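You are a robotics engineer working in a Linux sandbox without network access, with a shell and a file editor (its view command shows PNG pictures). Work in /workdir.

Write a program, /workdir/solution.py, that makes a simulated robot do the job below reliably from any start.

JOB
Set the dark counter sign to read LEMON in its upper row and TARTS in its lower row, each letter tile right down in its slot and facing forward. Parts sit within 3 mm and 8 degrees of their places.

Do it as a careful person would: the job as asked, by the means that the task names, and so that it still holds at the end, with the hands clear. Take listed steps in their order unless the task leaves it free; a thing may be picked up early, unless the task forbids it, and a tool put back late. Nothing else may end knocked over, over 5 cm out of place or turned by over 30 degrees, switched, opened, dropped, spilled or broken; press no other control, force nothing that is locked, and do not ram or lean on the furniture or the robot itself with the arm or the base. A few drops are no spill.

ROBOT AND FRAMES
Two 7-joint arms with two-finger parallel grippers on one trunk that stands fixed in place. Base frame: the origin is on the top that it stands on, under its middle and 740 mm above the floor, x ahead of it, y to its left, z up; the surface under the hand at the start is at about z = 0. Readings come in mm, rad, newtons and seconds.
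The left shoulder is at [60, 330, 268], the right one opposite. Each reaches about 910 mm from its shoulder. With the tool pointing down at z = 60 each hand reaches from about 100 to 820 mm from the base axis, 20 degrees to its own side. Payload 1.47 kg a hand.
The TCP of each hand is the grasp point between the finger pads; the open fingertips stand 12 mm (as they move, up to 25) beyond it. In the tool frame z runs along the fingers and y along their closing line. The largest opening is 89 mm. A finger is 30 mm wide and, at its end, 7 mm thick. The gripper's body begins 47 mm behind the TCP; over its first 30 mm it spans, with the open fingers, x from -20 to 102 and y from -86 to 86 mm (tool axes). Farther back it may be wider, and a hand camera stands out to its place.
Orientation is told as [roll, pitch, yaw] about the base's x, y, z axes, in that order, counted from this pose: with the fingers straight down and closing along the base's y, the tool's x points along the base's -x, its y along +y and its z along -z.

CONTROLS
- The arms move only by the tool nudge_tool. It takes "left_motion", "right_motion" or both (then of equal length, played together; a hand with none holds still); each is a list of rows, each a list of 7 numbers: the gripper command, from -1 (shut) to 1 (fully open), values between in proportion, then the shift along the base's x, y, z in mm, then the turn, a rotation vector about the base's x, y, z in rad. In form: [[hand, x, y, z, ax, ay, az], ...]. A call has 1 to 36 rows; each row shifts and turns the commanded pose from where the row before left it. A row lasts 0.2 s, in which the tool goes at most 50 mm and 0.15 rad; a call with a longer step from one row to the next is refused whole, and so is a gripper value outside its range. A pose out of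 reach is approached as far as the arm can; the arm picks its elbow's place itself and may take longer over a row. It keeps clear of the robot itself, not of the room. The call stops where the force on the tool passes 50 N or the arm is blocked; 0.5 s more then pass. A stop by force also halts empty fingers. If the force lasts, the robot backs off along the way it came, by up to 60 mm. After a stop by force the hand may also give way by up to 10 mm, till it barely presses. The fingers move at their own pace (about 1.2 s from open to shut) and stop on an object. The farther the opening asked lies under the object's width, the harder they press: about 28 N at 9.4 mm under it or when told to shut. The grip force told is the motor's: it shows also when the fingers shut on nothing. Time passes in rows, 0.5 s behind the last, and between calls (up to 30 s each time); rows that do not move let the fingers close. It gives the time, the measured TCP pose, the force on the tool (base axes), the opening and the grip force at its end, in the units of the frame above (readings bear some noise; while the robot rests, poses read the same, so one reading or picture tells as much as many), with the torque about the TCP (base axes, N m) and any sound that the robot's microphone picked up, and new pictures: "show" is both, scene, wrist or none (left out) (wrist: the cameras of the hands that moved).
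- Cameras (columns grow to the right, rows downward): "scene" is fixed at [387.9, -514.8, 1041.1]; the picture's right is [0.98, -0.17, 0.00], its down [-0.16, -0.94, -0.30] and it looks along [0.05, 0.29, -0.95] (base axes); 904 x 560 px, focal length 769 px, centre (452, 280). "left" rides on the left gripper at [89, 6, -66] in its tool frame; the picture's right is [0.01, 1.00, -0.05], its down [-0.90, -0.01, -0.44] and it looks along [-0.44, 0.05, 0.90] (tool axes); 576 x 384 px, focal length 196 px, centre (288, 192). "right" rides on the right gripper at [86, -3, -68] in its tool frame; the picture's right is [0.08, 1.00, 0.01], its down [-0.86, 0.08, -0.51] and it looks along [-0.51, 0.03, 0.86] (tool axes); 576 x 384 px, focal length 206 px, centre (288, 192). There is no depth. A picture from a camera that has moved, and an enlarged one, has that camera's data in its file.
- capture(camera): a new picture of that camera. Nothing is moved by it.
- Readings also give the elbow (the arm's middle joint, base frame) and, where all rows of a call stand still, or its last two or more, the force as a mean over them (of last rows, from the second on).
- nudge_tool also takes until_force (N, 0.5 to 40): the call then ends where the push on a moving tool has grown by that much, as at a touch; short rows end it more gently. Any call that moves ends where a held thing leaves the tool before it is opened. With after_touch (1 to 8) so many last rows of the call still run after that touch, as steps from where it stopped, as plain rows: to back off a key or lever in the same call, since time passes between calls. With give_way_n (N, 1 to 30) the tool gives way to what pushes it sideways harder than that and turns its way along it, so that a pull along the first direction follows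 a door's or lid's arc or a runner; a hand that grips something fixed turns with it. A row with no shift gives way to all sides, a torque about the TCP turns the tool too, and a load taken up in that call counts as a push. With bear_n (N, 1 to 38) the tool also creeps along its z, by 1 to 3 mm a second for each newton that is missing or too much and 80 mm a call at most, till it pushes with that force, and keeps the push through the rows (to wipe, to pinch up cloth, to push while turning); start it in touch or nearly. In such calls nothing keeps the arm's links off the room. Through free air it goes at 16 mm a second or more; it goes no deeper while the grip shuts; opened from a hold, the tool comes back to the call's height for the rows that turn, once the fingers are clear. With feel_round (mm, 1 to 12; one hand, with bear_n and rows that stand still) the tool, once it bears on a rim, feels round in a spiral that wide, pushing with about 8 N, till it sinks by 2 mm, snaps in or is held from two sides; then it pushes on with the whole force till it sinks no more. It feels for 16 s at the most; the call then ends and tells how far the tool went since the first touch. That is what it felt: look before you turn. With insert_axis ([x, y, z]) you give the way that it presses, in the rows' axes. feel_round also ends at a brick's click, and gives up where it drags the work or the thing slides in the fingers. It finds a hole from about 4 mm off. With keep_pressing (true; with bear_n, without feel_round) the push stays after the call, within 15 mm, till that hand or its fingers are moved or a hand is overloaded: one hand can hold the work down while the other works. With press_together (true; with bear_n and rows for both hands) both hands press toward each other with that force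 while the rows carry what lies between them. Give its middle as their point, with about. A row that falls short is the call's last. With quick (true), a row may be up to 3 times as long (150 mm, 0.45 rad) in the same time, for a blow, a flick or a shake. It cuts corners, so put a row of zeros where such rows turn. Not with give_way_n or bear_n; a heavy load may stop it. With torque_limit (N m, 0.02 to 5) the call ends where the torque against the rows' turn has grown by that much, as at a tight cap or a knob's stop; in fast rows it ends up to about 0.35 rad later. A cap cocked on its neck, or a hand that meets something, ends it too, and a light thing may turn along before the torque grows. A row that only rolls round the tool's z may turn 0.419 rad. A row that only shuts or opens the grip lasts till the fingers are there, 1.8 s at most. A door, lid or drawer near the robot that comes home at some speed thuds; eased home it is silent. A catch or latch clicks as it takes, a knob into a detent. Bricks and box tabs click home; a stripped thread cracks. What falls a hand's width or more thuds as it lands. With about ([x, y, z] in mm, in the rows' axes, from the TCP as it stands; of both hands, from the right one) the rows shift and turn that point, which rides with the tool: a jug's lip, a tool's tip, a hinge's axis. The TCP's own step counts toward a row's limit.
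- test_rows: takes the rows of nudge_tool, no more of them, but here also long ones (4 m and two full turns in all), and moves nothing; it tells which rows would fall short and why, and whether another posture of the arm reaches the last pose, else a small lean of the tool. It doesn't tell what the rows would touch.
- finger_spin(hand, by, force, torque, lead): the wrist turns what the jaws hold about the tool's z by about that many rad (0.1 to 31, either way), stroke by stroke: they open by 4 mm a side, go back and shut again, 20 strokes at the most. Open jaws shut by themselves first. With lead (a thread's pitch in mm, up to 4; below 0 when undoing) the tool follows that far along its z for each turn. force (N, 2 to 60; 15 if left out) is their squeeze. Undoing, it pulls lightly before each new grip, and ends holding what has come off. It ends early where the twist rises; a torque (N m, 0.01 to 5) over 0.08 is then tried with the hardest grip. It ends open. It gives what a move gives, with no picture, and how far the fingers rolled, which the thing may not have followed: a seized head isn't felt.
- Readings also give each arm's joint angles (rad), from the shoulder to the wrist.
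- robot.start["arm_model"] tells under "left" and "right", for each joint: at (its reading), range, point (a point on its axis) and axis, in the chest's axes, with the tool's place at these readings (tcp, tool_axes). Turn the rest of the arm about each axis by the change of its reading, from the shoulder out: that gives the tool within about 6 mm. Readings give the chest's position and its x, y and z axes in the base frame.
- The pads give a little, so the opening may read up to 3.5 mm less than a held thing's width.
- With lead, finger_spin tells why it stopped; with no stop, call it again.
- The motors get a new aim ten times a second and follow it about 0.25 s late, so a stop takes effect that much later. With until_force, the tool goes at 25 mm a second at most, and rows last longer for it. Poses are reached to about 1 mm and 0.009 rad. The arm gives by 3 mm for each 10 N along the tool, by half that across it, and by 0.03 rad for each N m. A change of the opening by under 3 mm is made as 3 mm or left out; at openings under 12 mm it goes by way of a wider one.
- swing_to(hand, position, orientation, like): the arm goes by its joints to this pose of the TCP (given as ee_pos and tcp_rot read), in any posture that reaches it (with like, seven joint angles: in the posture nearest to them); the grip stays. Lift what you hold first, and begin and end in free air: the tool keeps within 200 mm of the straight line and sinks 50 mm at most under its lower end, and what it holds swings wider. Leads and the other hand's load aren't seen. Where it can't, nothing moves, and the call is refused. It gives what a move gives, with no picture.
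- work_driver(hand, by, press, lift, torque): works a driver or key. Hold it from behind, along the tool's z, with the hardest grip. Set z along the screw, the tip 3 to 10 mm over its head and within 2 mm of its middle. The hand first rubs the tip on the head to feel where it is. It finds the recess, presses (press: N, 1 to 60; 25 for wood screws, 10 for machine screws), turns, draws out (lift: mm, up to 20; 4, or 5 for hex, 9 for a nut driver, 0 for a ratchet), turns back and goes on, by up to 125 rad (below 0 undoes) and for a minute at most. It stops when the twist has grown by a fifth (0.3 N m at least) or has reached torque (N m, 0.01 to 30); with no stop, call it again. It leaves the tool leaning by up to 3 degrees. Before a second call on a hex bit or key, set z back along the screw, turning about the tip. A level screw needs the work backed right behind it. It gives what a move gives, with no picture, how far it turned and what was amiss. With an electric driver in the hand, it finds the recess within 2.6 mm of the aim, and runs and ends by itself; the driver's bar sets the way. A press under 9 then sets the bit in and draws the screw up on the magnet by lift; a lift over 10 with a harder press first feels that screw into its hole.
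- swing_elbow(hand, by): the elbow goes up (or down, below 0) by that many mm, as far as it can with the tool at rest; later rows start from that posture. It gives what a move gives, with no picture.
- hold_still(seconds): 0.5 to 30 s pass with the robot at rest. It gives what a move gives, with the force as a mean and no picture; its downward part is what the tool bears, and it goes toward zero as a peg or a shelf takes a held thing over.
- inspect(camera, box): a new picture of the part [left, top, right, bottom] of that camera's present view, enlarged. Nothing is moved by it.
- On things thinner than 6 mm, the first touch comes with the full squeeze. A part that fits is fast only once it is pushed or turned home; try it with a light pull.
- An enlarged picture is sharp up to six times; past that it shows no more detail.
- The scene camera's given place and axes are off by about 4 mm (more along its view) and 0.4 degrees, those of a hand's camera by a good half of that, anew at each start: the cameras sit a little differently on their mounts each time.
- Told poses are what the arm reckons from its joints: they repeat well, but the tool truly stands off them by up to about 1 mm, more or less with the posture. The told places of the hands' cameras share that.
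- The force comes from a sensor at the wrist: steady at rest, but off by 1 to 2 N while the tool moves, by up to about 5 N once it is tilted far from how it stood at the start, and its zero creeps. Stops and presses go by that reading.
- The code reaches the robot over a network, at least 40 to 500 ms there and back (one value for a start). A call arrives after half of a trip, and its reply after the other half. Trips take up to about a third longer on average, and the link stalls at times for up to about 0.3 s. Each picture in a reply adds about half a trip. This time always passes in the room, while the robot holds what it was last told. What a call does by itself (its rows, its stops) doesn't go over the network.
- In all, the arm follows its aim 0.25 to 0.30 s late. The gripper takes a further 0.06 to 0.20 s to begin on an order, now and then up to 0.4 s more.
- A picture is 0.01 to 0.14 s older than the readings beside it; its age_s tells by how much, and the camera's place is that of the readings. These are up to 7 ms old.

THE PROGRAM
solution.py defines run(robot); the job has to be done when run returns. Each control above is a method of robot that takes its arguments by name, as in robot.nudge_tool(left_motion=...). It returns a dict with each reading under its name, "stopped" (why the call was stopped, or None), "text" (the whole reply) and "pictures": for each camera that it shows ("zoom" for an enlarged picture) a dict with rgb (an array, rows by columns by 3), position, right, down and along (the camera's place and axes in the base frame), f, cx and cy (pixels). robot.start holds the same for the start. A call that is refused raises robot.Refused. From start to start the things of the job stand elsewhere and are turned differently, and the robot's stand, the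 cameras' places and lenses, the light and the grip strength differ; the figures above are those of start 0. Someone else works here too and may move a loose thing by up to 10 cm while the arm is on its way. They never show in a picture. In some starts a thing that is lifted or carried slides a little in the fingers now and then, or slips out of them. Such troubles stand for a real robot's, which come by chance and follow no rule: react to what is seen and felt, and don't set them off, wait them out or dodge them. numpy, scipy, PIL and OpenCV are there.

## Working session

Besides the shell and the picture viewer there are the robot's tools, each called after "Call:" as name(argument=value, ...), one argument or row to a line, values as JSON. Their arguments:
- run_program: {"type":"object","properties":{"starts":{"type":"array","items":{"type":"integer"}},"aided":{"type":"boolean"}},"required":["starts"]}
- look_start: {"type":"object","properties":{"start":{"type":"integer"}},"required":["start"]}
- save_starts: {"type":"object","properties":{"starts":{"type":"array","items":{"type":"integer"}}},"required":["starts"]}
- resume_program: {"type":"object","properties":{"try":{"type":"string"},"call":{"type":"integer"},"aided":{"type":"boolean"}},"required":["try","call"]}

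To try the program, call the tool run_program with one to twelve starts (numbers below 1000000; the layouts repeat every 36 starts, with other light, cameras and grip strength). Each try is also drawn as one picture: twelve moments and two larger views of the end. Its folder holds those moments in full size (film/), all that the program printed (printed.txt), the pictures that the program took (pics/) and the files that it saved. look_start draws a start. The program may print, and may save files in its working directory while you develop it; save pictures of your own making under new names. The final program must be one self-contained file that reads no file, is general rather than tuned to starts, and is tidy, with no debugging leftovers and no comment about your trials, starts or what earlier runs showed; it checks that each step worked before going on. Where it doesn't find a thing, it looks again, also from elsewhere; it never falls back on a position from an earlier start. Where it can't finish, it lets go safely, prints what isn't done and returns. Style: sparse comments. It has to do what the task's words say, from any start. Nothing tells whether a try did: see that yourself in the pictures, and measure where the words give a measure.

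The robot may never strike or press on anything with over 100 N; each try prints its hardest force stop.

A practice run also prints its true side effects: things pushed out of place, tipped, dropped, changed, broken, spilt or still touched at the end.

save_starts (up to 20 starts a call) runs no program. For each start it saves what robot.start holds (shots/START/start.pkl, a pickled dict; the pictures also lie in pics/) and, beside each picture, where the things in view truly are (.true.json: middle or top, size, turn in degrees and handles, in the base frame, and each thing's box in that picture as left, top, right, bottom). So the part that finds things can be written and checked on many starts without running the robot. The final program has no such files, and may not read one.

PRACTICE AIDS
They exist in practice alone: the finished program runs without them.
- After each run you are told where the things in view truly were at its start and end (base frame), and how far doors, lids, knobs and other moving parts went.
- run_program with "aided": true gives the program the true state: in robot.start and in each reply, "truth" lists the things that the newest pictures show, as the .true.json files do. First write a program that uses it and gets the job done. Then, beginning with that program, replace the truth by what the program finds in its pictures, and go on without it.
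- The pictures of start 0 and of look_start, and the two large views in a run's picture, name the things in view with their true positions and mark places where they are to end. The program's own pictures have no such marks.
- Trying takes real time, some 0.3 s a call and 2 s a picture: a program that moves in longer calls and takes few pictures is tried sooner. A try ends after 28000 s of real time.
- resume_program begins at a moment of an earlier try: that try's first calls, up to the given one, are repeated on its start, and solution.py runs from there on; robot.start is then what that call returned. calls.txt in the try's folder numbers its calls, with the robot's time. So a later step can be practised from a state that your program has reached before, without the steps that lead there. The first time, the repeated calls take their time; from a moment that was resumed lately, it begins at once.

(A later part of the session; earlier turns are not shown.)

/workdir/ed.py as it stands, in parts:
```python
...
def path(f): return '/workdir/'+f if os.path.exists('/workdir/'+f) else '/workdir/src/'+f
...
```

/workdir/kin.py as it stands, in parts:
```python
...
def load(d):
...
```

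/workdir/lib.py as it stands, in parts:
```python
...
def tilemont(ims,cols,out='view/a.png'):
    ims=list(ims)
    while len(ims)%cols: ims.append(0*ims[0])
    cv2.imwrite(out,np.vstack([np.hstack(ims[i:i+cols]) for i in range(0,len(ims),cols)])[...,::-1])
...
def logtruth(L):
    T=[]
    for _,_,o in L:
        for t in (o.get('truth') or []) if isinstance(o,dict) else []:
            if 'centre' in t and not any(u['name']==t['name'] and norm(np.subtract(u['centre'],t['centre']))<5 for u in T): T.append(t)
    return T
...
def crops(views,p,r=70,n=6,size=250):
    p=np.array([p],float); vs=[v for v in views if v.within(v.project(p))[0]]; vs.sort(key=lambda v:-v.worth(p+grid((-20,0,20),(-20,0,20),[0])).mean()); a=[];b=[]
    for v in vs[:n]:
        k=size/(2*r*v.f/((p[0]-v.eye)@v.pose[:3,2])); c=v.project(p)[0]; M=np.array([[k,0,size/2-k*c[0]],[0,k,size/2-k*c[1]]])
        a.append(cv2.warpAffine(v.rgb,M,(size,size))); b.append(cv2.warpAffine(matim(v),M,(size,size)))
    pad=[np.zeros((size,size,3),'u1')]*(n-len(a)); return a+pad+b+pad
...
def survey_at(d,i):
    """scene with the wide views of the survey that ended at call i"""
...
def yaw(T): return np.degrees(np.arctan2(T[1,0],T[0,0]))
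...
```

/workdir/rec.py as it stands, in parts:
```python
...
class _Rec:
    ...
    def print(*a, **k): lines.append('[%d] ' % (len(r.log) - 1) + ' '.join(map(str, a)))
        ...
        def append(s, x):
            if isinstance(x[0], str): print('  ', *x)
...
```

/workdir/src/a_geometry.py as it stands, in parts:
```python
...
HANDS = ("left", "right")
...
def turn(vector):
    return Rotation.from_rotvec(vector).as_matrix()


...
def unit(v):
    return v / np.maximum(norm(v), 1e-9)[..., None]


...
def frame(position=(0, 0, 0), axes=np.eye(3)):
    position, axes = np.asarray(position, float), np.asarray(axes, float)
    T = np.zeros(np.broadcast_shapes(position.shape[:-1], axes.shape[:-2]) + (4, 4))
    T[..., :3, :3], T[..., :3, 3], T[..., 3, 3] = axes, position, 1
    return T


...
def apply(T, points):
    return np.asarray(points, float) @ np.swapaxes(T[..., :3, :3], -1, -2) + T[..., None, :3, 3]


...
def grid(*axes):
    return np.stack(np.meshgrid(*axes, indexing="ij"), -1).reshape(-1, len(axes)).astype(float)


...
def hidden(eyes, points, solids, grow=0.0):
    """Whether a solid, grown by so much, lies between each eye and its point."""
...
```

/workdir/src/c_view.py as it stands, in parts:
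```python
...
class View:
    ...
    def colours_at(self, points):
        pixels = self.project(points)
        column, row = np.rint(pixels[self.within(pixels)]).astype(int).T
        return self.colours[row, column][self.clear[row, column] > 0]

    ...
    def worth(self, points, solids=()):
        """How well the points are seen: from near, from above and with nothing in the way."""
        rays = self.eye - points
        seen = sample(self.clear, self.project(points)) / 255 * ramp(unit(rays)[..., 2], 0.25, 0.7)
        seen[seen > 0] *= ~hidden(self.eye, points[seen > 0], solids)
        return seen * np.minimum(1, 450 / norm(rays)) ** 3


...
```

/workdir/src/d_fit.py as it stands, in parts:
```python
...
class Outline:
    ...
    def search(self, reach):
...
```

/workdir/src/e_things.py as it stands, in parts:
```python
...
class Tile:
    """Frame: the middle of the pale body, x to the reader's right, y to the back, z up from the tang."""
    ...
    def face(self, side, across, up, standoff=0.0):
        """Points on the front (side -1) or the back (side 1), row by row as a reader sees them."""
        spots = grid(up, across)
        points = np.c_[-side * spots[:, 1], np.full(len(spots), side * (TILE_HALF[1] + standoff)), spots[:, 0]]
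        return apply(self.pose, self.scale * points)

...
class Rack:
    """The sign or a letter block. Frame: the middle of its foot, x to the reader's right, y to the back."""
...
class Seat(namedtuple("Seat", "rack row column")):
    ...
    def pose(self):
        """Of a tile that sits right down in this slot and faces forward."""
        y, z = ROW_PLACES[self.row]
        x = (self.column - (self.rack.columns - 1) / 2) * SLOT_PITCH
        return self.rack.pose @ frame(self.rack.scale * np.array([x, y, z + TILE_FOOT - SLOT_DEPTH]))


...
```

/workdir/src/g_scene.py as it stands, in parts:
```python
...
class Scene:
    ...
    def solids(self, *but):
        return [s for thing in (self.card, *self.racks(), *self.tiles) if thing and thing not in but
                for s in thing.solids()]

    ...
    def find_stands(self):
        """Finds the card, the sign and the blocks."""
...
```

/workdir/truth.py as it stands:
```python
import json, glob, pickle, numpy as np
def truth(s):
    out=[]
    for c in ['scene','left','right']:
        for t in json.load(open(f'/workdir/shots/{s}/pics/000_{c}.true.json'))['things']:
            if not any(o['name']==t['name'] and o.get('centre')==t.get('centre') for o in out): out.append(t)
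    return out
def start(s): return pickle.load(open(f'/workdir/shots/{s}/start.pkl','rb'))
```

Call:
run_program(
  starts=[32,34,35,69,52,61],
  aided=true,
)

```text
start 32: the program ran to its end; ended at 1089 s after 578 calls; force stops 0; side effects: none; picture: runs/030_start32/film.png
truly, at the start (base frame, mm): counter sign middle [221.0, -215.0, 22.0], turned 21.0 degrees; letter t tile middle [435.0, -482.0, 23.0], turned -39.0 degrees; letter a tile middle [212.0, 102.0, 63.0], turned -33.0 degrees; letter r tile middle [112.0, 107.0, 35.0], turned -34.0 degrees; letter t tile middle [329.0, -378.0, 23.0], turned 12.0 degrees; letter s tile middle [310.0, -325.0, 23.0], turned -100.0 degrees; letter l tile middle [140.0, 150.0, 63.0], turned -33.0 degrees; letter e tile middle [148.0, 84.0, 35.0], turned -33.0 degrees; letter m tile middle [431.0, -308.0, 63.0], turned 143.0 degrees; letter o tile middle [500.0, -361.0, 63.0], turned 142.0 degrees; letter n tile middle [82.0, -152.0, 23.0], turned 68.0 degrees; sign card middle [517.0, -22.0, 85.0], turned -70.0 degrees; letter h tile middle [248.0, 78.0, 63.0], turned -33.0 degrees; letter p tile middle [466.0, -334.0, 63.0], turned -38.0 degrees; letter u tile middle [534.0, -387.0, 63.0], turned -38.0 degrees; letter block middle [466.0, -369.0, 22.0], turned -38.0 degrees
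truly, at the end (base frame, mm): counter sign middle [222.0, -214.0, 22.0], turned 21.0 degrees; letter t tile middle [149.0, -267.0, 35.0], turned 21.0 degrees; letter a tile middle [190.0, -251.0, 35.0], turned 21.0 degrees; letter r tile middle [230.0, -236.0, 35.0], turned 21.0 degrees; letter t tile middle [270.0, -221.0, 35.0], turned 21.0 degrees; letter s tile middle [310.0, -206.0, 35.0], turned 21.0 degrees; letter l tile middle [131.0, -220.0, 63.0], turned 21.0 degrees; letter e tile middle [171.0, -204.0, 63.0], turned 21.0 degrees; letter m tile middle [212.0, -189.0, 63.0], turned 21.0 degrees; letter o tile middle [252.0, -173.0, 63.0], turned 21.0 degrees; letter n tile middle [293.0, -158.0, 63.0], turned 21.0 degrees; letter p tile middle [466.0, -334.0, 63.0], turned -38.0 degrees; letter block middle [466.0, -369.0, 22.0], turned -38.0 degrees; letter u tile middle [534.0, -387.0, 63.0], turned -38.0 degrees; sign card middle [517.0, -22.0, 85.0], turned -70.0 degrees; letter h tile middle [247.0, 79.0, 63.0], turned -33.0 degrees
[104] surveyed 16 200.4
[125] rival [ 482. -860.   16.] 0.27 0 66
[126] rival [ 450. -902.    5.] 0.29 0 45
[128] rival [ 482. -860.   16.] 0.08 0 76
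[129] rival [ 452. -904.    2.] 0.18 0 76
[578] The sign reads LEMON TARTS.
[578] calls 579 pics 149 real 1052 cpu 196 MB 445

start 34: the program ran to its end; ended at 1025 s after 557 calls; force stops 0; side effects: none; picture: runs/030_start34/film.png
truly, at the start (base frame, mm): counter sign middle [323.0, -274.0, 18.0], turned 94.0 degrees; letter t tile middle [125.0, -562.0, 19.0], turned -59.0 degrees; letter a tile middle [124.0, -48.0, 31.0], turned -97.0 degrees; letter r tile middle [300.0, -543.0, 60.0], turned -86.0 degrees; letter t tile middle [148.0, -501.0, 19.0], turned 36.0 degrees; letter s tile middle [240.0, -385.0, 19.0], turned -99.0 degrees; letter l tile middle [177.0, 127.0, 19.0], turned -17.0 degrees; letter m tile middle [292.0, -454.0, 60.0], turned -86.0 degrees; letter o tile middle [181.0, -9.0, 60.0], turned 84.0 degrees; letter n tile middle [75.0, -167.0, 19.0], turned 149.0 degrees; lid middle [645.0, 216.0, 154.0], turned -105.0 degrees; glass storage jar middle [645.0, 216.0, 71.0], turned -105.0 degrees; letter u tile middle [304.0, -588.0, 60.0], turned -85.0 degrees; letter block middle [146.0, -72.0, 18.0], turned -97.0 degrees; letter p tile middle [296.0, -499.0, 60.0], turned -85.0 degrees; letter block middle [270.0, -523.0, 18.0], turned -85.0 degrees
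truly, at the end (base frame, mm): counter sign middle [325.0, -276.0, 18.0], turned 93.0 degrees; letter t tile middle [353.0, -364.0, 31.0], turned 93.0 degrees; letter a tile middle [351.0, -320.0, 31.0], turned 93.0 degrees; letter r tile middle [349.0, -275.0, 31.0], turned 93.0 degrees; letter t tile middle [346.0, -230.0, 31.0], turned 93.0 degrees; letter s tile middle [344.0, -186.0, 31.0], turned 93.0 degrees; letter l tile middle [301.0, -367.0, 60.0], turned 93.0 degrees; letter e tile middle [298.0, -323.0, 60.0], turned 92.0 degrees; letter m tile middle [296.0, -278.0, 60.0], turned 93.0 degrees; letter o tile middle [294.0, -234.0, 60.0], turned 94.0 degrees; letter n tile middle [292.0, -189.0, 60.0], turned 95.0 degrees; letter h tile middle [166.0, -142.0, 60.0], turned -96.0 degrees; letter c tile middle [176.0, -53.0, 60.0], turned -96.0 degrees; letter block middle [145.0, -72.0, 18.0], turned -96.0 degrees; glass storage jar middle [645.0, 216.0, 71.0], turned -105.0 degrees; sign card middle [548.0, -528.0, 84.0], turned -83.0 degrees
[69] surveyed 13 131.7
[433] Trying again: no tile is found for N
[482] surveyed 17 869.3
[484] rival [  558. -1013.    65.] 0.17 0 63
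[485] rival [  513. -1013.    65.] 0.06 0 63
[486] rival [ 625. -946.    9.] 0.62 0 55
[488] rival [  557. -1014.    65.] 0.22 0 63
[489] rival [  513. -1014.    65.] 0.11 0 63
[557] The sign reads LEMON TARTS.
[557] calls 558 pics 166 real 1059 cpu 217 MB 502

start 35: the program ran to its end; ended at 326 s after 125 calls; force stops 0; side effects: none; picture: runs/030_start35/film.png
truly, at the start (base frame, mm): counter sign middle [342.0, -186.0, 17.0], turned 136.0 degrees; letter t tile middle [592.0, -457.0, 18.0], turned 75.0 degrees; letter a tile middle [124.0, 138.0, 57.0], turned 124.0 degrees; letter r tile middle [106.0, 75.0, 29.0], turned -56.0 degrees; letter t tile middle [452.0, -376.0, 18.0], turned 79.0 degrees; letter s tile middle [492.0, -269.0, 18.0], turned 31.0 degrees; letter l tile middle [26.0, 111.0, 18.0], turned 59.0 degrees; letter e tile middle [621.0, -298.0, 57.0], turned 124.0 degrees; letter m tile middle [573.0, -227.0, 57.0], turned -56.0 degrees; letter o tile middle [172.0, 68.0, 57.0], turned 124.0 degrees; letter n tile middle [166.0, -124.0, 18.0], turned 38.0 degrees; letter p tile middle [597.0, -263.0, 57.0], turned -56.0 degrees; letter u tile middle [645.0, -334.0, 57.0], turned -56.0 degrees; sign card middle [690.0, -48.0, 88.0], turned -52.0 degrees; letter block middle [586.0, -296.0, 17.0], turned -56.0 degrees; letter h tile middle [196.0, 32.0, 57.0], turned -56.0 degrees
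truly, at the end (base frame, mm): counter sign middle [342.0, -186.0, 17.0], turned 136.0 degrees; letter t tile middle [592.0, -457.0, 18.0], turned 75.0 degrees; letter a tile middle [124.0, 138.0, 57.0], turned 124.0 degrees; letter r tile middle [106.0, 75.0, 29.0], turned -56.0 degrees; letter t tile middle [452.0, -376.0, 18.0], turned 79.0 degrees; letter s tile middle [492.0, -269.0, 18.0], turned 31.0 degrees; letter l tile middle [26.0, 111.0, 18.0], turned 59.0 degrees; letter e tile middle [621.0, -298.0, 57.0], turned 124.0 degrees; letter m tile middle [573.0, -227.0, 57.0], turned -56.0 degrees; letter o tile middle [172.0, 68.0, 57.0], turned 124.0 degrees; letter n tile middle [166.0, -124.0, 18.0], turned 38.0 degrees; letter c tile middle [148.0, 103.0, 57.0], turned -56.0 degrees; letter h tile middle [196.0, 32.0, 57.0], turned -56.0 degrees; letter block middle [138.0, 70.0, 17.0], turned -56.0 degrees
[72] Trying again: the sign is not to be seen
[93] Trying again: the sign is not to be seen
[95] Trying again: the sign is not to be seen
[107] Trying again: the sign is not to be seen
[109] Trying again: the sign is not to be seen
[111] Trying again: the sign is not to be seen
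[113] Trying again: the sign is not to be seen
[121] Trying again: the sign is not to be seen
[123] Trying again: the sign is not to be seen
[125] Trying again: the sign is not to be seen
[125] Not set: L (letter 1 of LEMON), E (letter 2 of LEMON), M (letter 3 of LEMON), O (letter 4 of LEMON), N (letter 5 of LEMON), T (letter 1 of TARTS
[125] calls 126 pics 55 real 457 cpu 194 MB 464

start 69: the program ran to its end; ended at 992 s after 513 calls; force stops 0; side effects: none; picture: runs/030_start69/film.png
truly, at the start (base frame, mm): counter sign middle [297.0, -218.0, 25.0], turned 100.0 degrees; letter t tile middle [206.0, -618.0, 26.0], turned 1.0 degrees; letter a tile middle [331.0, -541.0, 66.0], turned 71.0 degrees; letter r tile middle [360.0, -459.0, 66.0], turned -109.0 degrees; letter t tile middle [232.0, -3.0, 66.0], turned -78.0 degrees; letter s tile middle [167.0, -447.0, 26.0], turned -93.0 degrees; letter l tile middle [163.0, 72.0, 37.0], turned 102.0 degrees; letter e tile middle [172.0, 29.0, 37.0], turned 102.0 degrees; letter m tile middle [297.0, -483.0, 37.0], turned -109.0 degrees; letter o tile middle [214.0, 83.0, 66.0], turned -78.0 degrees; letter n tile middle [114.0, -93.0, 26.0], turned -145.0 degrees; lid middle [438.0, 275.0, 166.0], turned -121.0 degrees; letter h tile middle [241.0, -46.0, 66.0], turned -78.0 degrees; letter c tile middle [223.0, 40.0, 66.0], turned -78.0 degrees; letter u tile middle [316.0, -583.0, 66.0], turned -109.0 degrees; glass storage jar middle [438.0, 275.0, 81.0], turned -121.0 degrees
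truly, at the end (base frame, mm): counter sign middle [295.0, -219.0, 25.0], turned 100.0 degrees; letter t tile middle [333.0, -301.0, 37.0], turned 100.0 degrees; letter a tile middle [326.0, -258.0, 37.0], turned 100.0 degrees; letter r tile middle [318.0, -215.0, 37.0], turned 100.0 degrees; letter t tile middle [311.0, -171.0, 37.0], turned 100.0 degrees; letter s tile middle [303.0, -128.0, 38.0], turned 100.0 degrees; letter l tile middle [283.0, -310.0, 66.0], turned 100.0 degrees; letter e tile middle [275.0, -267.0, 66.0], turned 100.0 degrees; letter m tile middle [267.0, -223.0, 66.0], turned 100.0 degrees; letter o tile middle [260.0, -181.0, 66.0], turned 100.0 degrees; letter n tile middle [252.0, -137.0, 66.0], turned 100.0 degrees; letter h tile middle [241.0, -45.0, 66.0], turned -78.0 degrees; sign card middle [548.0, -316.0, 89.0], turned -82.0 degrees; letter c tile middle [223.0, 40.0, 66.0], turned -78.0 degrees; letter block middle [200.0, 13.0, 25.0], turned -78.0 degrees; lid middle [438.0, 275.0, 166.0], turned -121.0 degrees
[73] surveyed 14 158.7
[513] The sign reads LEMON TARTS.
[513] calls 514 pics 131 real 957 cpu 140 MB 397

start 52: the program ran to its end; ended at 1363 s after 684 calls; force stops 0; side effects: none; picture: runs/030_start52/film.png
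truly, at the start (base frame, mm): counter sign middle [223.0, -132.0, 22.0], turned 26.0 degrees; letter t tile middle [327.0, -478.0, 35.0], turned 92.0 degrees; letter a tile middle [376.0, -340.0, 65.0], turned -87.0 degrees; letter r tile middle [164.0, 135.0, 65.0], turned -79.0 degrees; letter t tile middle [283.0, -378.0, 23.0], turned 90.0 degrees; letter s tile middle [336.0, -224.0, 23.0], turned -11.0 degrees; letter l tile middle [95.0, 175.0, 23.0], turned -169.0 degrees; letter e tile middle [184.0, 46.0, 65.0], turned 102.0 degrees; letter m tile middle [142.0, -10.0, 35.0], turned -78.0 degrees; letter o tile middle [379.0, -431.0, 65.0], turned 92.0 degrees; letter n tile middle [122.0, 79.0, 35.0], turned -78.0 degrees; letter p tile middle [377.0, -386.0, 65.0], turned -88.0 degrees; letter u tile middle [380.0, -477.0, 65.0], turned -88.0 degrees; letter block middle [349.0, -409.0, 22.0], turned -88.0 degrees; sign card middle [595.0, -67.0, 82.0], turned -47.0 degrees; letter h tile middle [194.0, 1.0, 65.0], turned -78.0 degrees
truly, at the end (base frame, mm): counter sign middle [220.0, -135.0, 22.0], turned 26.0 degrees; letter t tile middle [271.0, -137.0, 35.0], turned 26.0 degrees; letter a tile middle [189.0, -177.0, 36.0], turned 26.0 degrees; letter r tile middle [230.0, -157.0, 35.0], turned 26.0 degrees; letter t tile middle [149.0, -197.0, 35.0], turned 25.0 degrees; letter s tile middle [312.0, -117.0, 35.0], turned 26.0 degrees; letter l tile middle [125.0, -148.0, 65.0], turned 26.0 degrees; letter e tile middle [166.0, -129.0, 65.0], turned 26.0 degrees; letter m tile middle [207.0, -109.0, 65.0], turned 26.0 degrees; letter o tile middle [248.0, -88.0, 65.0], turned 26.0 degrees; letter n tile middle [289.0, -69.0, 65.0], turned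 26.0 degrees; sign card middle [595.0, -67.0, 82.0], turned -47.0 degrees; letter p tile middle [377.0, -386.0, 65.0], turned -88.0 degrees; letter h tile middle [194.0, 2.0, 65.0], turned -78.0 degrees; letter block middle [349.0, -409.0, 22.0], turned -88.0 degrees; letter u tile middle [380.0, -477.0, 65.0], turned -88.0 degrees
[84] surveyed 14 161.6
[241] Trying again: a swing ended early: stopped (left hand): the held thing left the tool; the commanded pose is now the measured one
[241] Trying again: the tile has left the fingers
[290] surveyed 14 568.9
[396] Trying again: the way up was interrupted
[396] Trying again: the tile has left the fingers
[453] surveyed 14 915.5
[684] The sign reads LEMON TARTS.
[684] calls 685 pics 206 real 1326 cpu 287 MB 562

start 61: the program ran to its end; ended at 990 s after 517 calls; force stops 0; side effects: none; picture: runs/030_start61/film.png
truly, at the start (base frame, mm): counter sign middle [357.0, 15.0, 24.0], turned 103.0 degrees; letter t tile middle [751.0, -92.0, 25.0], turned -89.0 degrees; letter a tile middle [559.0, 101.0, 65.0], turned 153.0 degrees; letter r tile middle [114.0, 167.0, 65.0], turned 159.0 degrees; letter t tile middle [544.0, -44.0, 6.0], turned 169.0 degrees; letter s tile middle [543.0, -116.0, 25.0], turned -65.0 degrees; letter l tile middle [53.0, 129.0, 25.0], turned 38.0 degrees; letter e tile middle [136.0, 105.0, 37.0], turned 158.0 degrees; letter m tile middle [194.0, 136.0, 65.0], turned 158.0 degrees; letter o tile middle [635.0, 63.0, 65.0], turned 153.0 degrees; letter n tile middle [212.0, 1.0, 25.0], turned -117.0 degrees; sign card middle [570.0, 305.0, 94.0], turned -3.0 degrees; letter p tile middle [597.0, 82.0, 65.0], turned -27.0 degrees; letter h tile middle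 [234.0, 120.0, 65.0], turned -22.0 degrees; letter c tile middle [154.0, 152.0, 65.0], turned -22.0 degrees; letter block middle [604.0, 48.0, 24.0], turned -27.0 degrees
truly, at the end (base frame, mm): counter sign middle [357.0, 16.0, 24.0], turned 104.0 degrees; letter t tile middle [370.0, 63.0, 37.0], turned 104.0 degrees; letter a tile middle [390.0, -21.0, 37.0], turned 104.0 degrees; letter r tile middle [380.0, 21.0, 37.0], turned 104.0 degrees; letter t tile middle [400.0, -63.0, 37.0], turned 104.0 degrees; letter s tile middle [360.0, 105.0, 37.0], turned 104.0 degrees; letter l tile middle [351.0, -74.0, 65.0], turned 103.0 degrees; letter e tile middle [341.0, -32.0, 65.0], turned 104.0 degrees; letter m tile middle [331.0, 10.0, 65.0], turned 104.0 degrees; letter o tile middle [321.0, 51.0, 65.0], turned 104.0 degrees; letter n tile middle [311.0, 93.0, 65.0], turned 104.0 degrees; letter p tile middle [597.0, 82.0, 65.0], turned -27.0 degrees; sign card middle [570.0, 305.0, 94.0], turned -3.0 degrees; letter u tile middle [673.0, 44.0, 65.0], turned -27.0 degrees; letter block middle [604.0, 48.0, 24.0], turned -27.0 degrees; letter h tile middle [234.0, 120.0, 65.0], turned -22.0 degrees
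[97] surveyed 15 184.2
[517] The sign reads LEMON TARTS.
[517] calls 518 pics 139 real 1017 cpu 219 MB 433
```

```bash
cd /workdir && export OMP_NUM_THREADS=1 OPENBLAS_NUM_THREADS=1 && head -5 runs/030_start35/out.txt && cat > t_35.py <<'E'
exec(open('lib.py').read())
import sys
d='runs/030_start35'
old=Scene._settle
def _settle(self,thing,rough):
    r=old(self,thing,rough)
    print(type(thing).__name__,getattr(thing,'columns',''),'rough',rough[:3,3].round(),round(yaw(rough)),'score',round(thing.score,2),'->',thing.pose[:3,3].round(1),round(yaw(thing.pose),1),np.round(thing.matches,2), r is not None)
    return r
Scene._settle=_settle
st,sc,rig=survey_at(d,72); print(len(sc.views),sc.level,sc.scale,[c.to_grey for c in rig.cameras.values()])
sc.find_stands()
tilemont(crops(sc.views,(342,-186,30),r=170,n=6,size=300),6)
E
python3 t_35.py
```

```text
[72] Trying again: the sign is not to be seen
[93] Trying again: the sign is not to be seen
[95] Trying again: the sign is not to be seen
[107] Trying again: the sign is not to be seen
[109] Trying again: the sign is not to be seen
28 -5.0 0.97 [array([-0.18, -0.08]), array([-0.16, -0.07]), array([-0.16, -0.08])]
Card  rough [691. -55.  -5.] -54 score 1.24 -> [682.9 -41.8  -5. ] -52.0 [0.52 0.47 0.42 0.44 0.47 0.47 0.44 0.43 0.41] True
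Rack 4 rough [ 588. -299.   -5.] -58 score 1.04 -> [ 597.  -289.7   -5. ] 123.6 [0.39 0.48 0.49 0.52 0.41 0.39 0.5  0.44 0.44 0.47] True
Rack 4 rough [137.  70.  -5.] -58 score 0.88 -> [141.9  67.   -5. ] -55.6 [0.45 0.34 0.45 0.34 0.36 0.4  0.46 0.33 0.45 0.34] True
```

View /workdir/view/a.png

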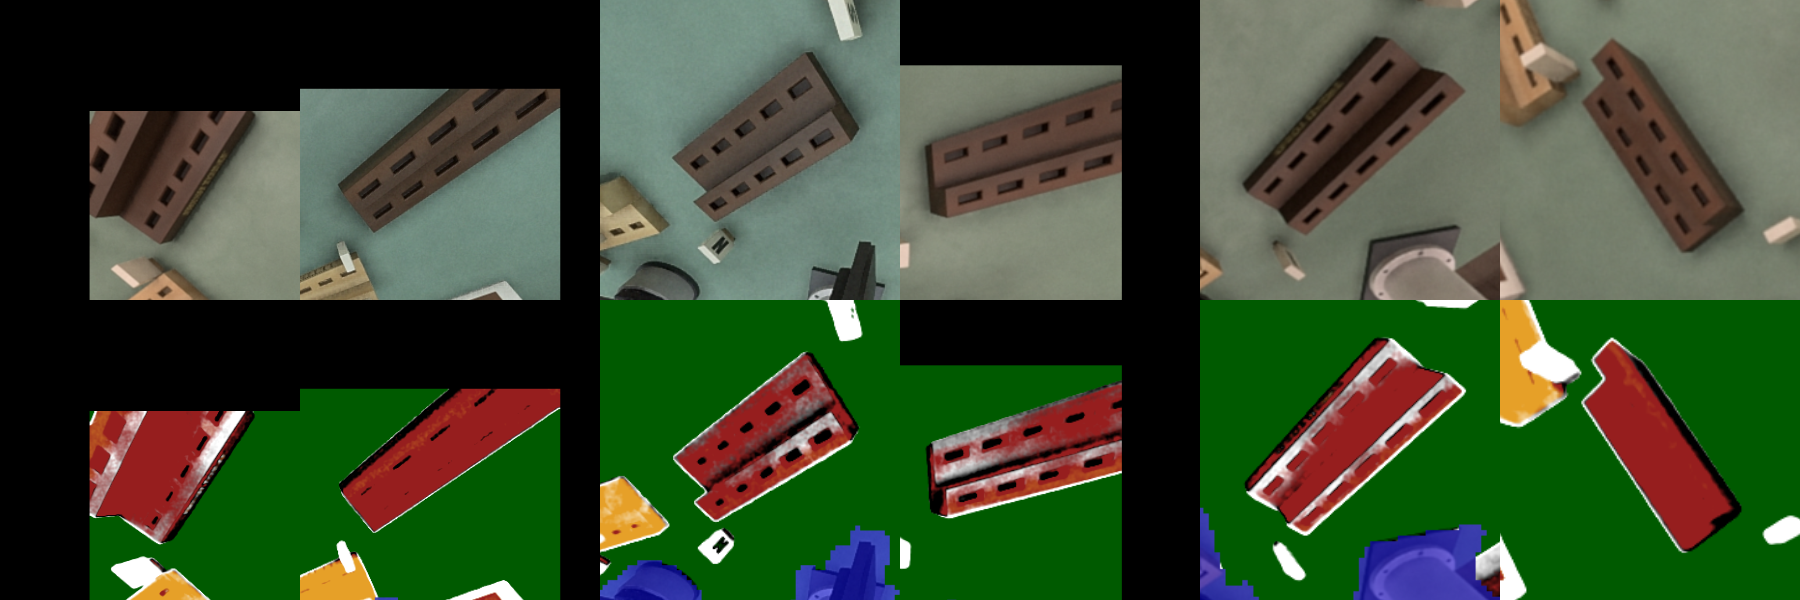

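```bash
cd /workdir && export OMP_NUM_THREADS=1 OPENBLAS_NUM_THREADS=1 && cat > t_col.py <<'E'
exec(open('lib.py').read())
import sys,re,os
R={}
for d in sys.argv[2:]:
    if not os.path.exists(d+'/out.txt') or not os.path.exists(d+'/states.pkl'): continue
    m=re.search(r'\[(\d+)\] (surveyed|Trying)',open(d+'/out.txt').read())
    if not m: continue
    try: st,sc,rig=survey_at(d,int(m[1]))
    except Exception as e: print(d,e); continue
    T=logtruth(st.L[:int(m[1])]); s=[t for t in T if t['name']=='counter sign']
    if not s: continue
    k=s[0]['size'][0]/242; lev=s[0]['centre'][2]-27.5*k; things=[]
    for t in T:
        P=frame((*t['centre'][:2],lev),turn(np.radians(t['yaw'])*Z))
        if t['name'] in('counter sign','letter block'):
            r=Rack(k,5 if 'sign' in t['name'] else 4); r.pose=P; ac=np.linspace(8-r.end,r.end-8,12)
            things.append((r,{t['name'][-5:].strip():apply(P,k*np.vstack([grid(ac,(-41,-10),[24]),grid(ac,(17,41),[54])]))}))
        elif 'tile' in t['name'] and t['tilt']<3:
            P[2,3]=t['centre'][2]+6*k; r=Tile(P,k)
            things.append((r,{'top':apply(P,k*grid((-10,0,10),[0],[22])),'back':r.face(1,(-8,8),(-10,0,10))}))
    sol=[s for r,_ in things for s in r.solids()]; out={}
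    for v in sc.views:
        for r,D in things:
            for n,p in D.items():
                e=unit(v.eye-p); ok=(v.worth(p+3*e,sol)>.3)&~hidden(v.eye,p+3*e,[s for q,_ in things if q is not r for s in q.solids()],4)
                if n=='back': ok&=e@r.pose[:3,1]>.35
                if ok.any(): out.setdefault((v.camera.name,n),[]).append(v.colours_at(p[ok])-v.green)
    R[d]={h:(rig.cameras[h].to_grey,{n:np.vstack(x) for (c,n),x in out.items() if c==h}) for h in HANDS}
pickle.dump(R,open(sys.argv[1],'wb'))
E
(python3 t_col.py /tmp/c1.pkl runs/029* runs/030* runs/028* & python3 t_col.py /tmp/c2.pkl runs/01* runs/02[0-7]*; wait)
cat > t_col2.py <<'E'
import pickle,numpy as np
np.set_printoptions(precision=2,suppress=True,linewidth=200,sign=' ',floatmode='fixed')
R={**pickle.load(open('/tmp/c1.pkl','rb')),**pickle.load(open('/tmp/c2.pkl','rb'))}
R={d.split('start')[1]:v for d,v in R.items()}
rows=sorted([(g[0],d,h,g,D) for d,v in R.items() for h,(g,D) in v.items() if len(D)==4],key=lambda r:r[0])
for _,d,h,g,D in rows: print('%3s'%d,h[0],g,*[np.median(D[n],0)-np.r_[g,0] for n in('sign','block','top','back')])
E
python3 t_col2.py
```

```text
 20 r [-0.19 -0.09] [-0.19  0.08 -0.62] [-0.17  0.32 -0.09] [-0.01  0.02  0.33] [-0.03  0.10 -0.06]
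 14 r [-0.19 -0.15] [-0.25  0.12 -0.65] [-0.17  0.24  0.06] [-0.01  0.03  0.46] [-0.01  0.15 -0.01]
 17 l [-0.17 -0.09] [-0.24  0.12 -0.91] [-0.17  0.23 -0.25] [-0.02  0.03  0.23] [-0.02  0.11 -0.14]
 17 r [-0.17 -0.09] [-0.18  0.07 -0.79] [-0.16  0.21 -0.33] [-0.00  0.03  0.19] [-0.00  0.14 -0.26]
 19 r [-0.17 -0.07] [-0.16  0.03 -0.52] [-0.18  0.24 -0.04] [ 0.00  0.01  0.33] [-0.07  0.13 -0.12]
 13 l [-0.17 -0.12] [-0.28  0.15 -0.57] [-0.16  0.31  0.08] [-0.03  0.04  0.46] [-0.07  0.13  0.10]
 11 r [-0.17 -0.17] [-0.22  0.05 -0.47] [-0.17  0.26  0.09] [-0.02  0.03  0.51] [-0.03  0.12 -0.01]
  9 l [-0.17 -0.05] [-0.20  0.14 -0.53] [-0.17  0.29 -0.12] [-0.01  0.02  0.39] [-0.02  0.14 -0.10]
 14 l [-0.17 -0.11] [-0.22  0.13 -0.66] [-0.14  0.25 -0.02] [ 0.00  0.02  0.44] [-0.05  0.11  0.05]
 61 r [-0.16 -0.10] [-0.24  0.03 -0.65] [-0.17  0.22 -0.06] [-0.02  0.02  0.35] [-0.07  0.09 -0.07]
 35 l [-0.16 -0.08] [-0.17  0.10 -0.57] [-0.14  0.22  0.03] [-0.01  0.04  0.40] [-0.01  0.11  0.03]
  5 r [-0.16 -0.10] [-0.25  0.08 -0.56] [-0.18  0.21 -0.01] [-0.02  0.03  0.52] [-0.05  0.14  0.01]
 28 l [-0.16 -0.07] [-0.24  0.17 -0.60] [-0.16  0.28 -0.07] [-0.02  0.05  0.40] [-0.01  0.13 -0.10]
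 35 r [-0.16 -0.07] [-0.18  0.12 -0.63] [-0.13  0.24  0.09] [-0.01  0.04  0.38] [-0.00  0.11  0.03]
 11 l [-0.16 -0.15] [-0.20  0.07 -0.48] [-0.15  0.27  0.01] [-0.02  0.03  0.54] [-0.05  0.09  0.07]
  2 r [-0.16 -0.17] [-0.25  0.11 -0.81] [-0.17  0.28 -0.20] [-0.02  0.04  0.21] [-0.06  0.13 -0.18]
 13 r [-0.16 -0.11] [-0.21  0.10 -0.48] [-0.16  0.31  0.04] [-0.03  0.04  0.44] [-0.04  0.15 -0.07]
  2 l [-0.15 -0.19] [-0.22  0.07 -0.66] [-0.17  0.27 -0.21] [-0.02  0.05  0.24] [-0.05  0.13 -0.15]
 61 l [-0.15 -0.09] [-0.21  0.02 -0.58] [-0.18  0.22 -0.11] [-0.03  0.00  0.36] [-0.06  0.08 -0.12]
 30 r [-0.15 -0.17] [-0.25  0.09 -0.75] [-0.19  0.28 -0.17] [-0.03  0.02  0.24] [-0.08  0.10 -0.09]
 32 l [-0.15 -0.02] [-0.19  0.07 -0.65] [-0.18  0.27 -0.12] [-0.04  0.02  0.34] [-0.02  0.11 -0.17]
 32 r [-0.15 -0.04] [-0.24  0.11 -0.87] [-0.17  0.24 -0.09] [-0.02  0.01  0.30] [-0.06  0.08 -0.04]
  9 r [-0.15 -0.05] [-0.24  0.13 -0.75] [-0.16  0.19 -0.04] [-0.01  0.02  0.31] [-0.04  0.09 -0.07]
 20 l [-0.15 -0.09] [-0.20  0.10 -0.55] [-0.17  0.30 -0.11] [-0.03  0.04  0.37] [-0.03  0.13 -0.06]
 19 l [-0.14 -0.04] [-0.19  0.09 -0.73] [-0.15  0.24 -0.11] [-0.02  0.02  0.27] [-0.05  0.08 -0.04]
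  5 l [-0.14 -0.10] [-0.21  0.00 -0.46] [-0.18  0.15  0.04] [-0.03  0.02  0.57] [-0.06  0.10  0.14]
  4 l [-0.14 -0.06] [-0.20  0.07 -0.50] [-0.18  0.30 -0.04] [-0.03  0.04  0.45] [-0.07  0.13  0.07]
  7 r [-0.14 -0.07] [-0.24  0.15 -0.80] [-0.20  0.23 -0.20] [-0.04  0.03  0.23] [-0.07  0.11 -0.10]
 30 l [-0.14 -0.17] [-0.19  0.04 -0.60] [-0.17  0.23 -0.18] [-0.01 -0.01  0.21] [-0.08  0.12 -0.32]
 52 l [-0.14 -0.17] [-0.22  0.08 -0.66] [-0.22  0.23 -0.25] [-0.03  0.06  0.32] [-0.06  0.17 -0.27]
  3 r [-0.14 -0.11] [-0.17  0.02 -0.44] [-0.16  0.21  0.07] [-0.02  0.02  0.44] [-0.06  0.10  0.06]
 28 r [-0.14 -0.06] [-0.21  0.12 -0.63] [-0.15  0.21 -0.08] [-0.02  0.04  0.34] [-0.01  0.09 -0.20]
  7 l [-0.14 -0.05] [-0.17  0.10 -0.61] [-0.18  0.25 -0.25] [-0.03  0.03  0.27] [-0.03  0.15 -0.26]
 69 r [-0.13 -0.16] [-0.22  0.12 -0.77] [-0.17  0.31 -0.15] [-0.03  0.05  0.34] [-0.02  0.14 -0.17]
 34 r [-0.13 -0.05] [-0.20  0.05 -0.74] [-0.16  0.26 -0.02] [-0.04  0.04  0.24] [-0.06  0.12 -0.16]
 15 r [-0.13 -0.10] [-0.30  0.07 -0.62] [-0.20  0.27  0.10] [-0.05  0.01  0.49] [-0.06  0.09  0.08]
  0 r [-0.13 -0.09] [-0.29  0.15 -0.83] [-0.19  0.23 -0.19] [-0.03  0.05  0.30] [-0.06  0.15 -0.10]
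  3 l [-0.13 -0.09] [-0.19  0.03 -0.45] [-0.15  0.20  0.07] [-0.03  0.01  0.47] [-0.02  0.09  0.08]
 52 r [-0.13 -0.14] [-0.22  0.10 -0.75] [-0.18  0.23 -0.24] [-0.03  0.05  0.24] [-0.04  0.15 -0.29]
 34 l [-0.12 -0.06] [-0.25  0.07 -0.79] [-0.18  0.23 -0.08] [-0.05  0.04  0.32] [-0.06  0.11 -0.13]
  4 r [-0.12 -0.05] [-0.26  0.10 -0.72] [-0.18  0.24 -0.03] [-0.04  0.02  0.41] [-0.06  0.10 -0.04]
 24 r [-0.12 -0.10] [-0.23  0.10 -0.70] [-0.16  0.25 -0.07] [-0.02  0.03  0.36] [-0.01  0.11 -0.17]
 69 l [-0.12 -0.16] [-0.17  0.04 -0.52] [-0.19  0.28 -0.22] [-0.03  0.04  0.36] [-0.04  0.12 -0.13]
 24 l [-0.12 -0.10] [-0.18  0.09 -0.58] [-0.16  0.26 -0.10] [-0.03  0.03  0.37] [-0.01  0.09 -0.08]
  1 r [-0.12 -0.07] [-0.20  0.09 -0.64] [-0.16  0.22  0.05] [-0.02  0.02  0.34] [-0.05  0.10 -0.03]
 22 l [-0.12 -0.06] [-0.20  0.11 -0.64] [-0.15  0.24 -0.13] [-0.02  0.03  0.34] [-0.02  0.11 -0.15]
 16 r [-0.12 -0.04] [-0.21  0.11 -0.53] [-0.17  0.27  0.10] [-0.04  0.03  0.50] [-0.07  0.12  0.02]
  0 l [-0.12 -0.09] [-0.19  0.05 -0.59] [-0.19  0.20 -0.17] [-0.03  0.05  0.31] [-0.03  0.17 -0.20]
 22 r [-0.12 -0.06] [-0.23  0.08 -0.78] [-0.16  0.19 -0.14] [-0.01  0.02  0.29] [-0.01  0.08 -0.12]
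 21 l [-0.12 -0.09] [-0.28  0.12 -0.72] [-0.19  0.26 -0.04] [-0.04  0.02  0.40] [-0.06  0.12 -0.02]
 29 l [-0.11 -0.09] [-0.30  0.16 -0.87] [-0.18  0.30 -0.10] [-0.04  0.03  0.28] [-0.04  0.13 -0.27]
 10 l [-0.11 -0.11] [-0.23  0.05 -0.46] [-0.19  0.24  0.02] [-0.03  0.01  0.44] [-0.05  0.09  0.03]
 10 r [-0.11 -0.11] [-0.27  0.05 -0.55] [-0.21  0.24  0.03] [-0.04 -0.01  0.43] [-0.09  0.09  0.03]
 15 l [-0.11 -0.08] [-0.23  0.02 -0.48] [-0.18  0.20  0.03] [-0.06  0.01  0.45] [-0.10  0.06  0.13]
 18 r [-0.11 -0.11] [-0.18  0.05 -0.52] [-0.20  0.28 -0.11] [-0.04  0.03  0.24] [-0.03  0.14 -0.22]
 12 r [-0.11 -0.11] [-0.21  0.01 -0.57] [-0.20  0.26 -0.13] [-0.03  0.01  0.24] [-0.02  0.11 -0.17]
 12 l [-0.11 -0.09] [-0.20  0.03 -0.55] [-0.19  0.28 -0.22] [-0.04  0.00  0.28] [-0.04  0.13 -0.28]
 29 r [-0.11 -0.09] [-0.22  0.07 -0.66] [-0.17  0.24 -0.15] [-0.03  0.04  0.25] [-0.07  0.09 -0.09]
 16 l [-0.11 -0.04] [-0.19  0.09 -0.47] [-0.17  0.25  0.12] [ 0.03  0.04  0.53] [-0.05  0.11  0.01]
 18 l [-0.11 -0.11] [-0.25  0.10 -0.71] [-0.21  0.27 -0.13] [-0.04  0.03  0.28] [-0.05  0.13 -0.15]
 23 r [-0.10 -0.08] [-0.26  0.15 -0.82] [-0.17  0.34 -0.09] [-0.04  0.03  0.20] [-0.08  0.13 -0.19]
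 26 l [-0.10 -0.06] [-0.23  0.06 -0.51] [-0.18  0.22  0.11] [-0.04  0.04  0.50] [-0.04  0.15 -0.14]
 27 r [-0.10 -0.09] [-0.27  0.09 -0.60] [-0.20  0.26  0.00] [-0.03  0.04  0.43] [-0.07  0.10  0.04]
 31 r [-0.10 -0.06] [-0.21  0.13 -0.62] [-0.20  0.23 -0.13] [-0.04  0.01  0.32] [-0.06  0.15 -0.24]
 26 r [-0.10 -0.06] [-0.25  0.07 -0.55] [-0.18  0.25  0.07] [-0.04  0.04  0.51] [-0.03  0.13  0.04]
 21 r [-0.10 -0.08] [-0.24  0.07 -0.61] [-0.20  0.24 -0.00] [-0.05  0.02  0.37] [-0.04  0.08 -0.09]
  8 r [-0.10 -0.09] [-0.25  0.10 -0.54] [-0.18  0.27  0.08] [-0.04 -0.01  0.47] [-0.08  0.09  0.14]
 27 l [-0.10 -0.09] [-0.21  0.04 -0.39] [-0.20  0.25  0.01] [-0.02  0.04  0.49] [-0.05  0.12  0.02]
 25 l [-0.09 -0.07] [-0.21  0.06 -0.66] [-0.20  0.29 -0.29] [-0.05  0.03  0.24] [-0.09  0.10 -0.17]
 25 r [-0.09 -0.07] [-0.25  0.10 -0.79] [-0.20  0.29 -0.25] [-0.05  0.03  0.23] [-0.10  0.10 -0.11]
 23 l [-0.09 -0.08] [-0.23  0.09 -0.64] [-0.19  0.30 -0.16] [-0.05  0.03  0.27] [-0.08  0.13 -0.26]
 31 l [-0.09 -0.05] [-0.20  0.08 -0.65] [-0.20  0.18 -0.25] [-0.03  0.01  0.36] [-0.04  0.10 -0.17]
  1 l [-0.09 -0.08] [-0.21  0.09 -0.66] [-0.17  0.17  0.02] [-0.03  0.03  0.35] [-0.02  0.09 -0.05]
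  6 l [-0.09 -0.09] [-0.25 -0.00 -0.70] [-0.19  0.18 -0.12] [-0.04 -0.00  0.27] [-0.06  0.12 -0.32]
  6 r [-0.09 -0.07] [-0.20  0.05 -0.76] [-0.15  0.22 -0.12] [-0.02 -0.00  0.26] [-0.03  0.12 -0.25]
  8 l [-0.09 -0.08] [-0.20  0.03 -0.37] [-0.18  0.22 -0.03] [-0.04 -0.02  0.54] [-0.06  0.10  0.03]
```

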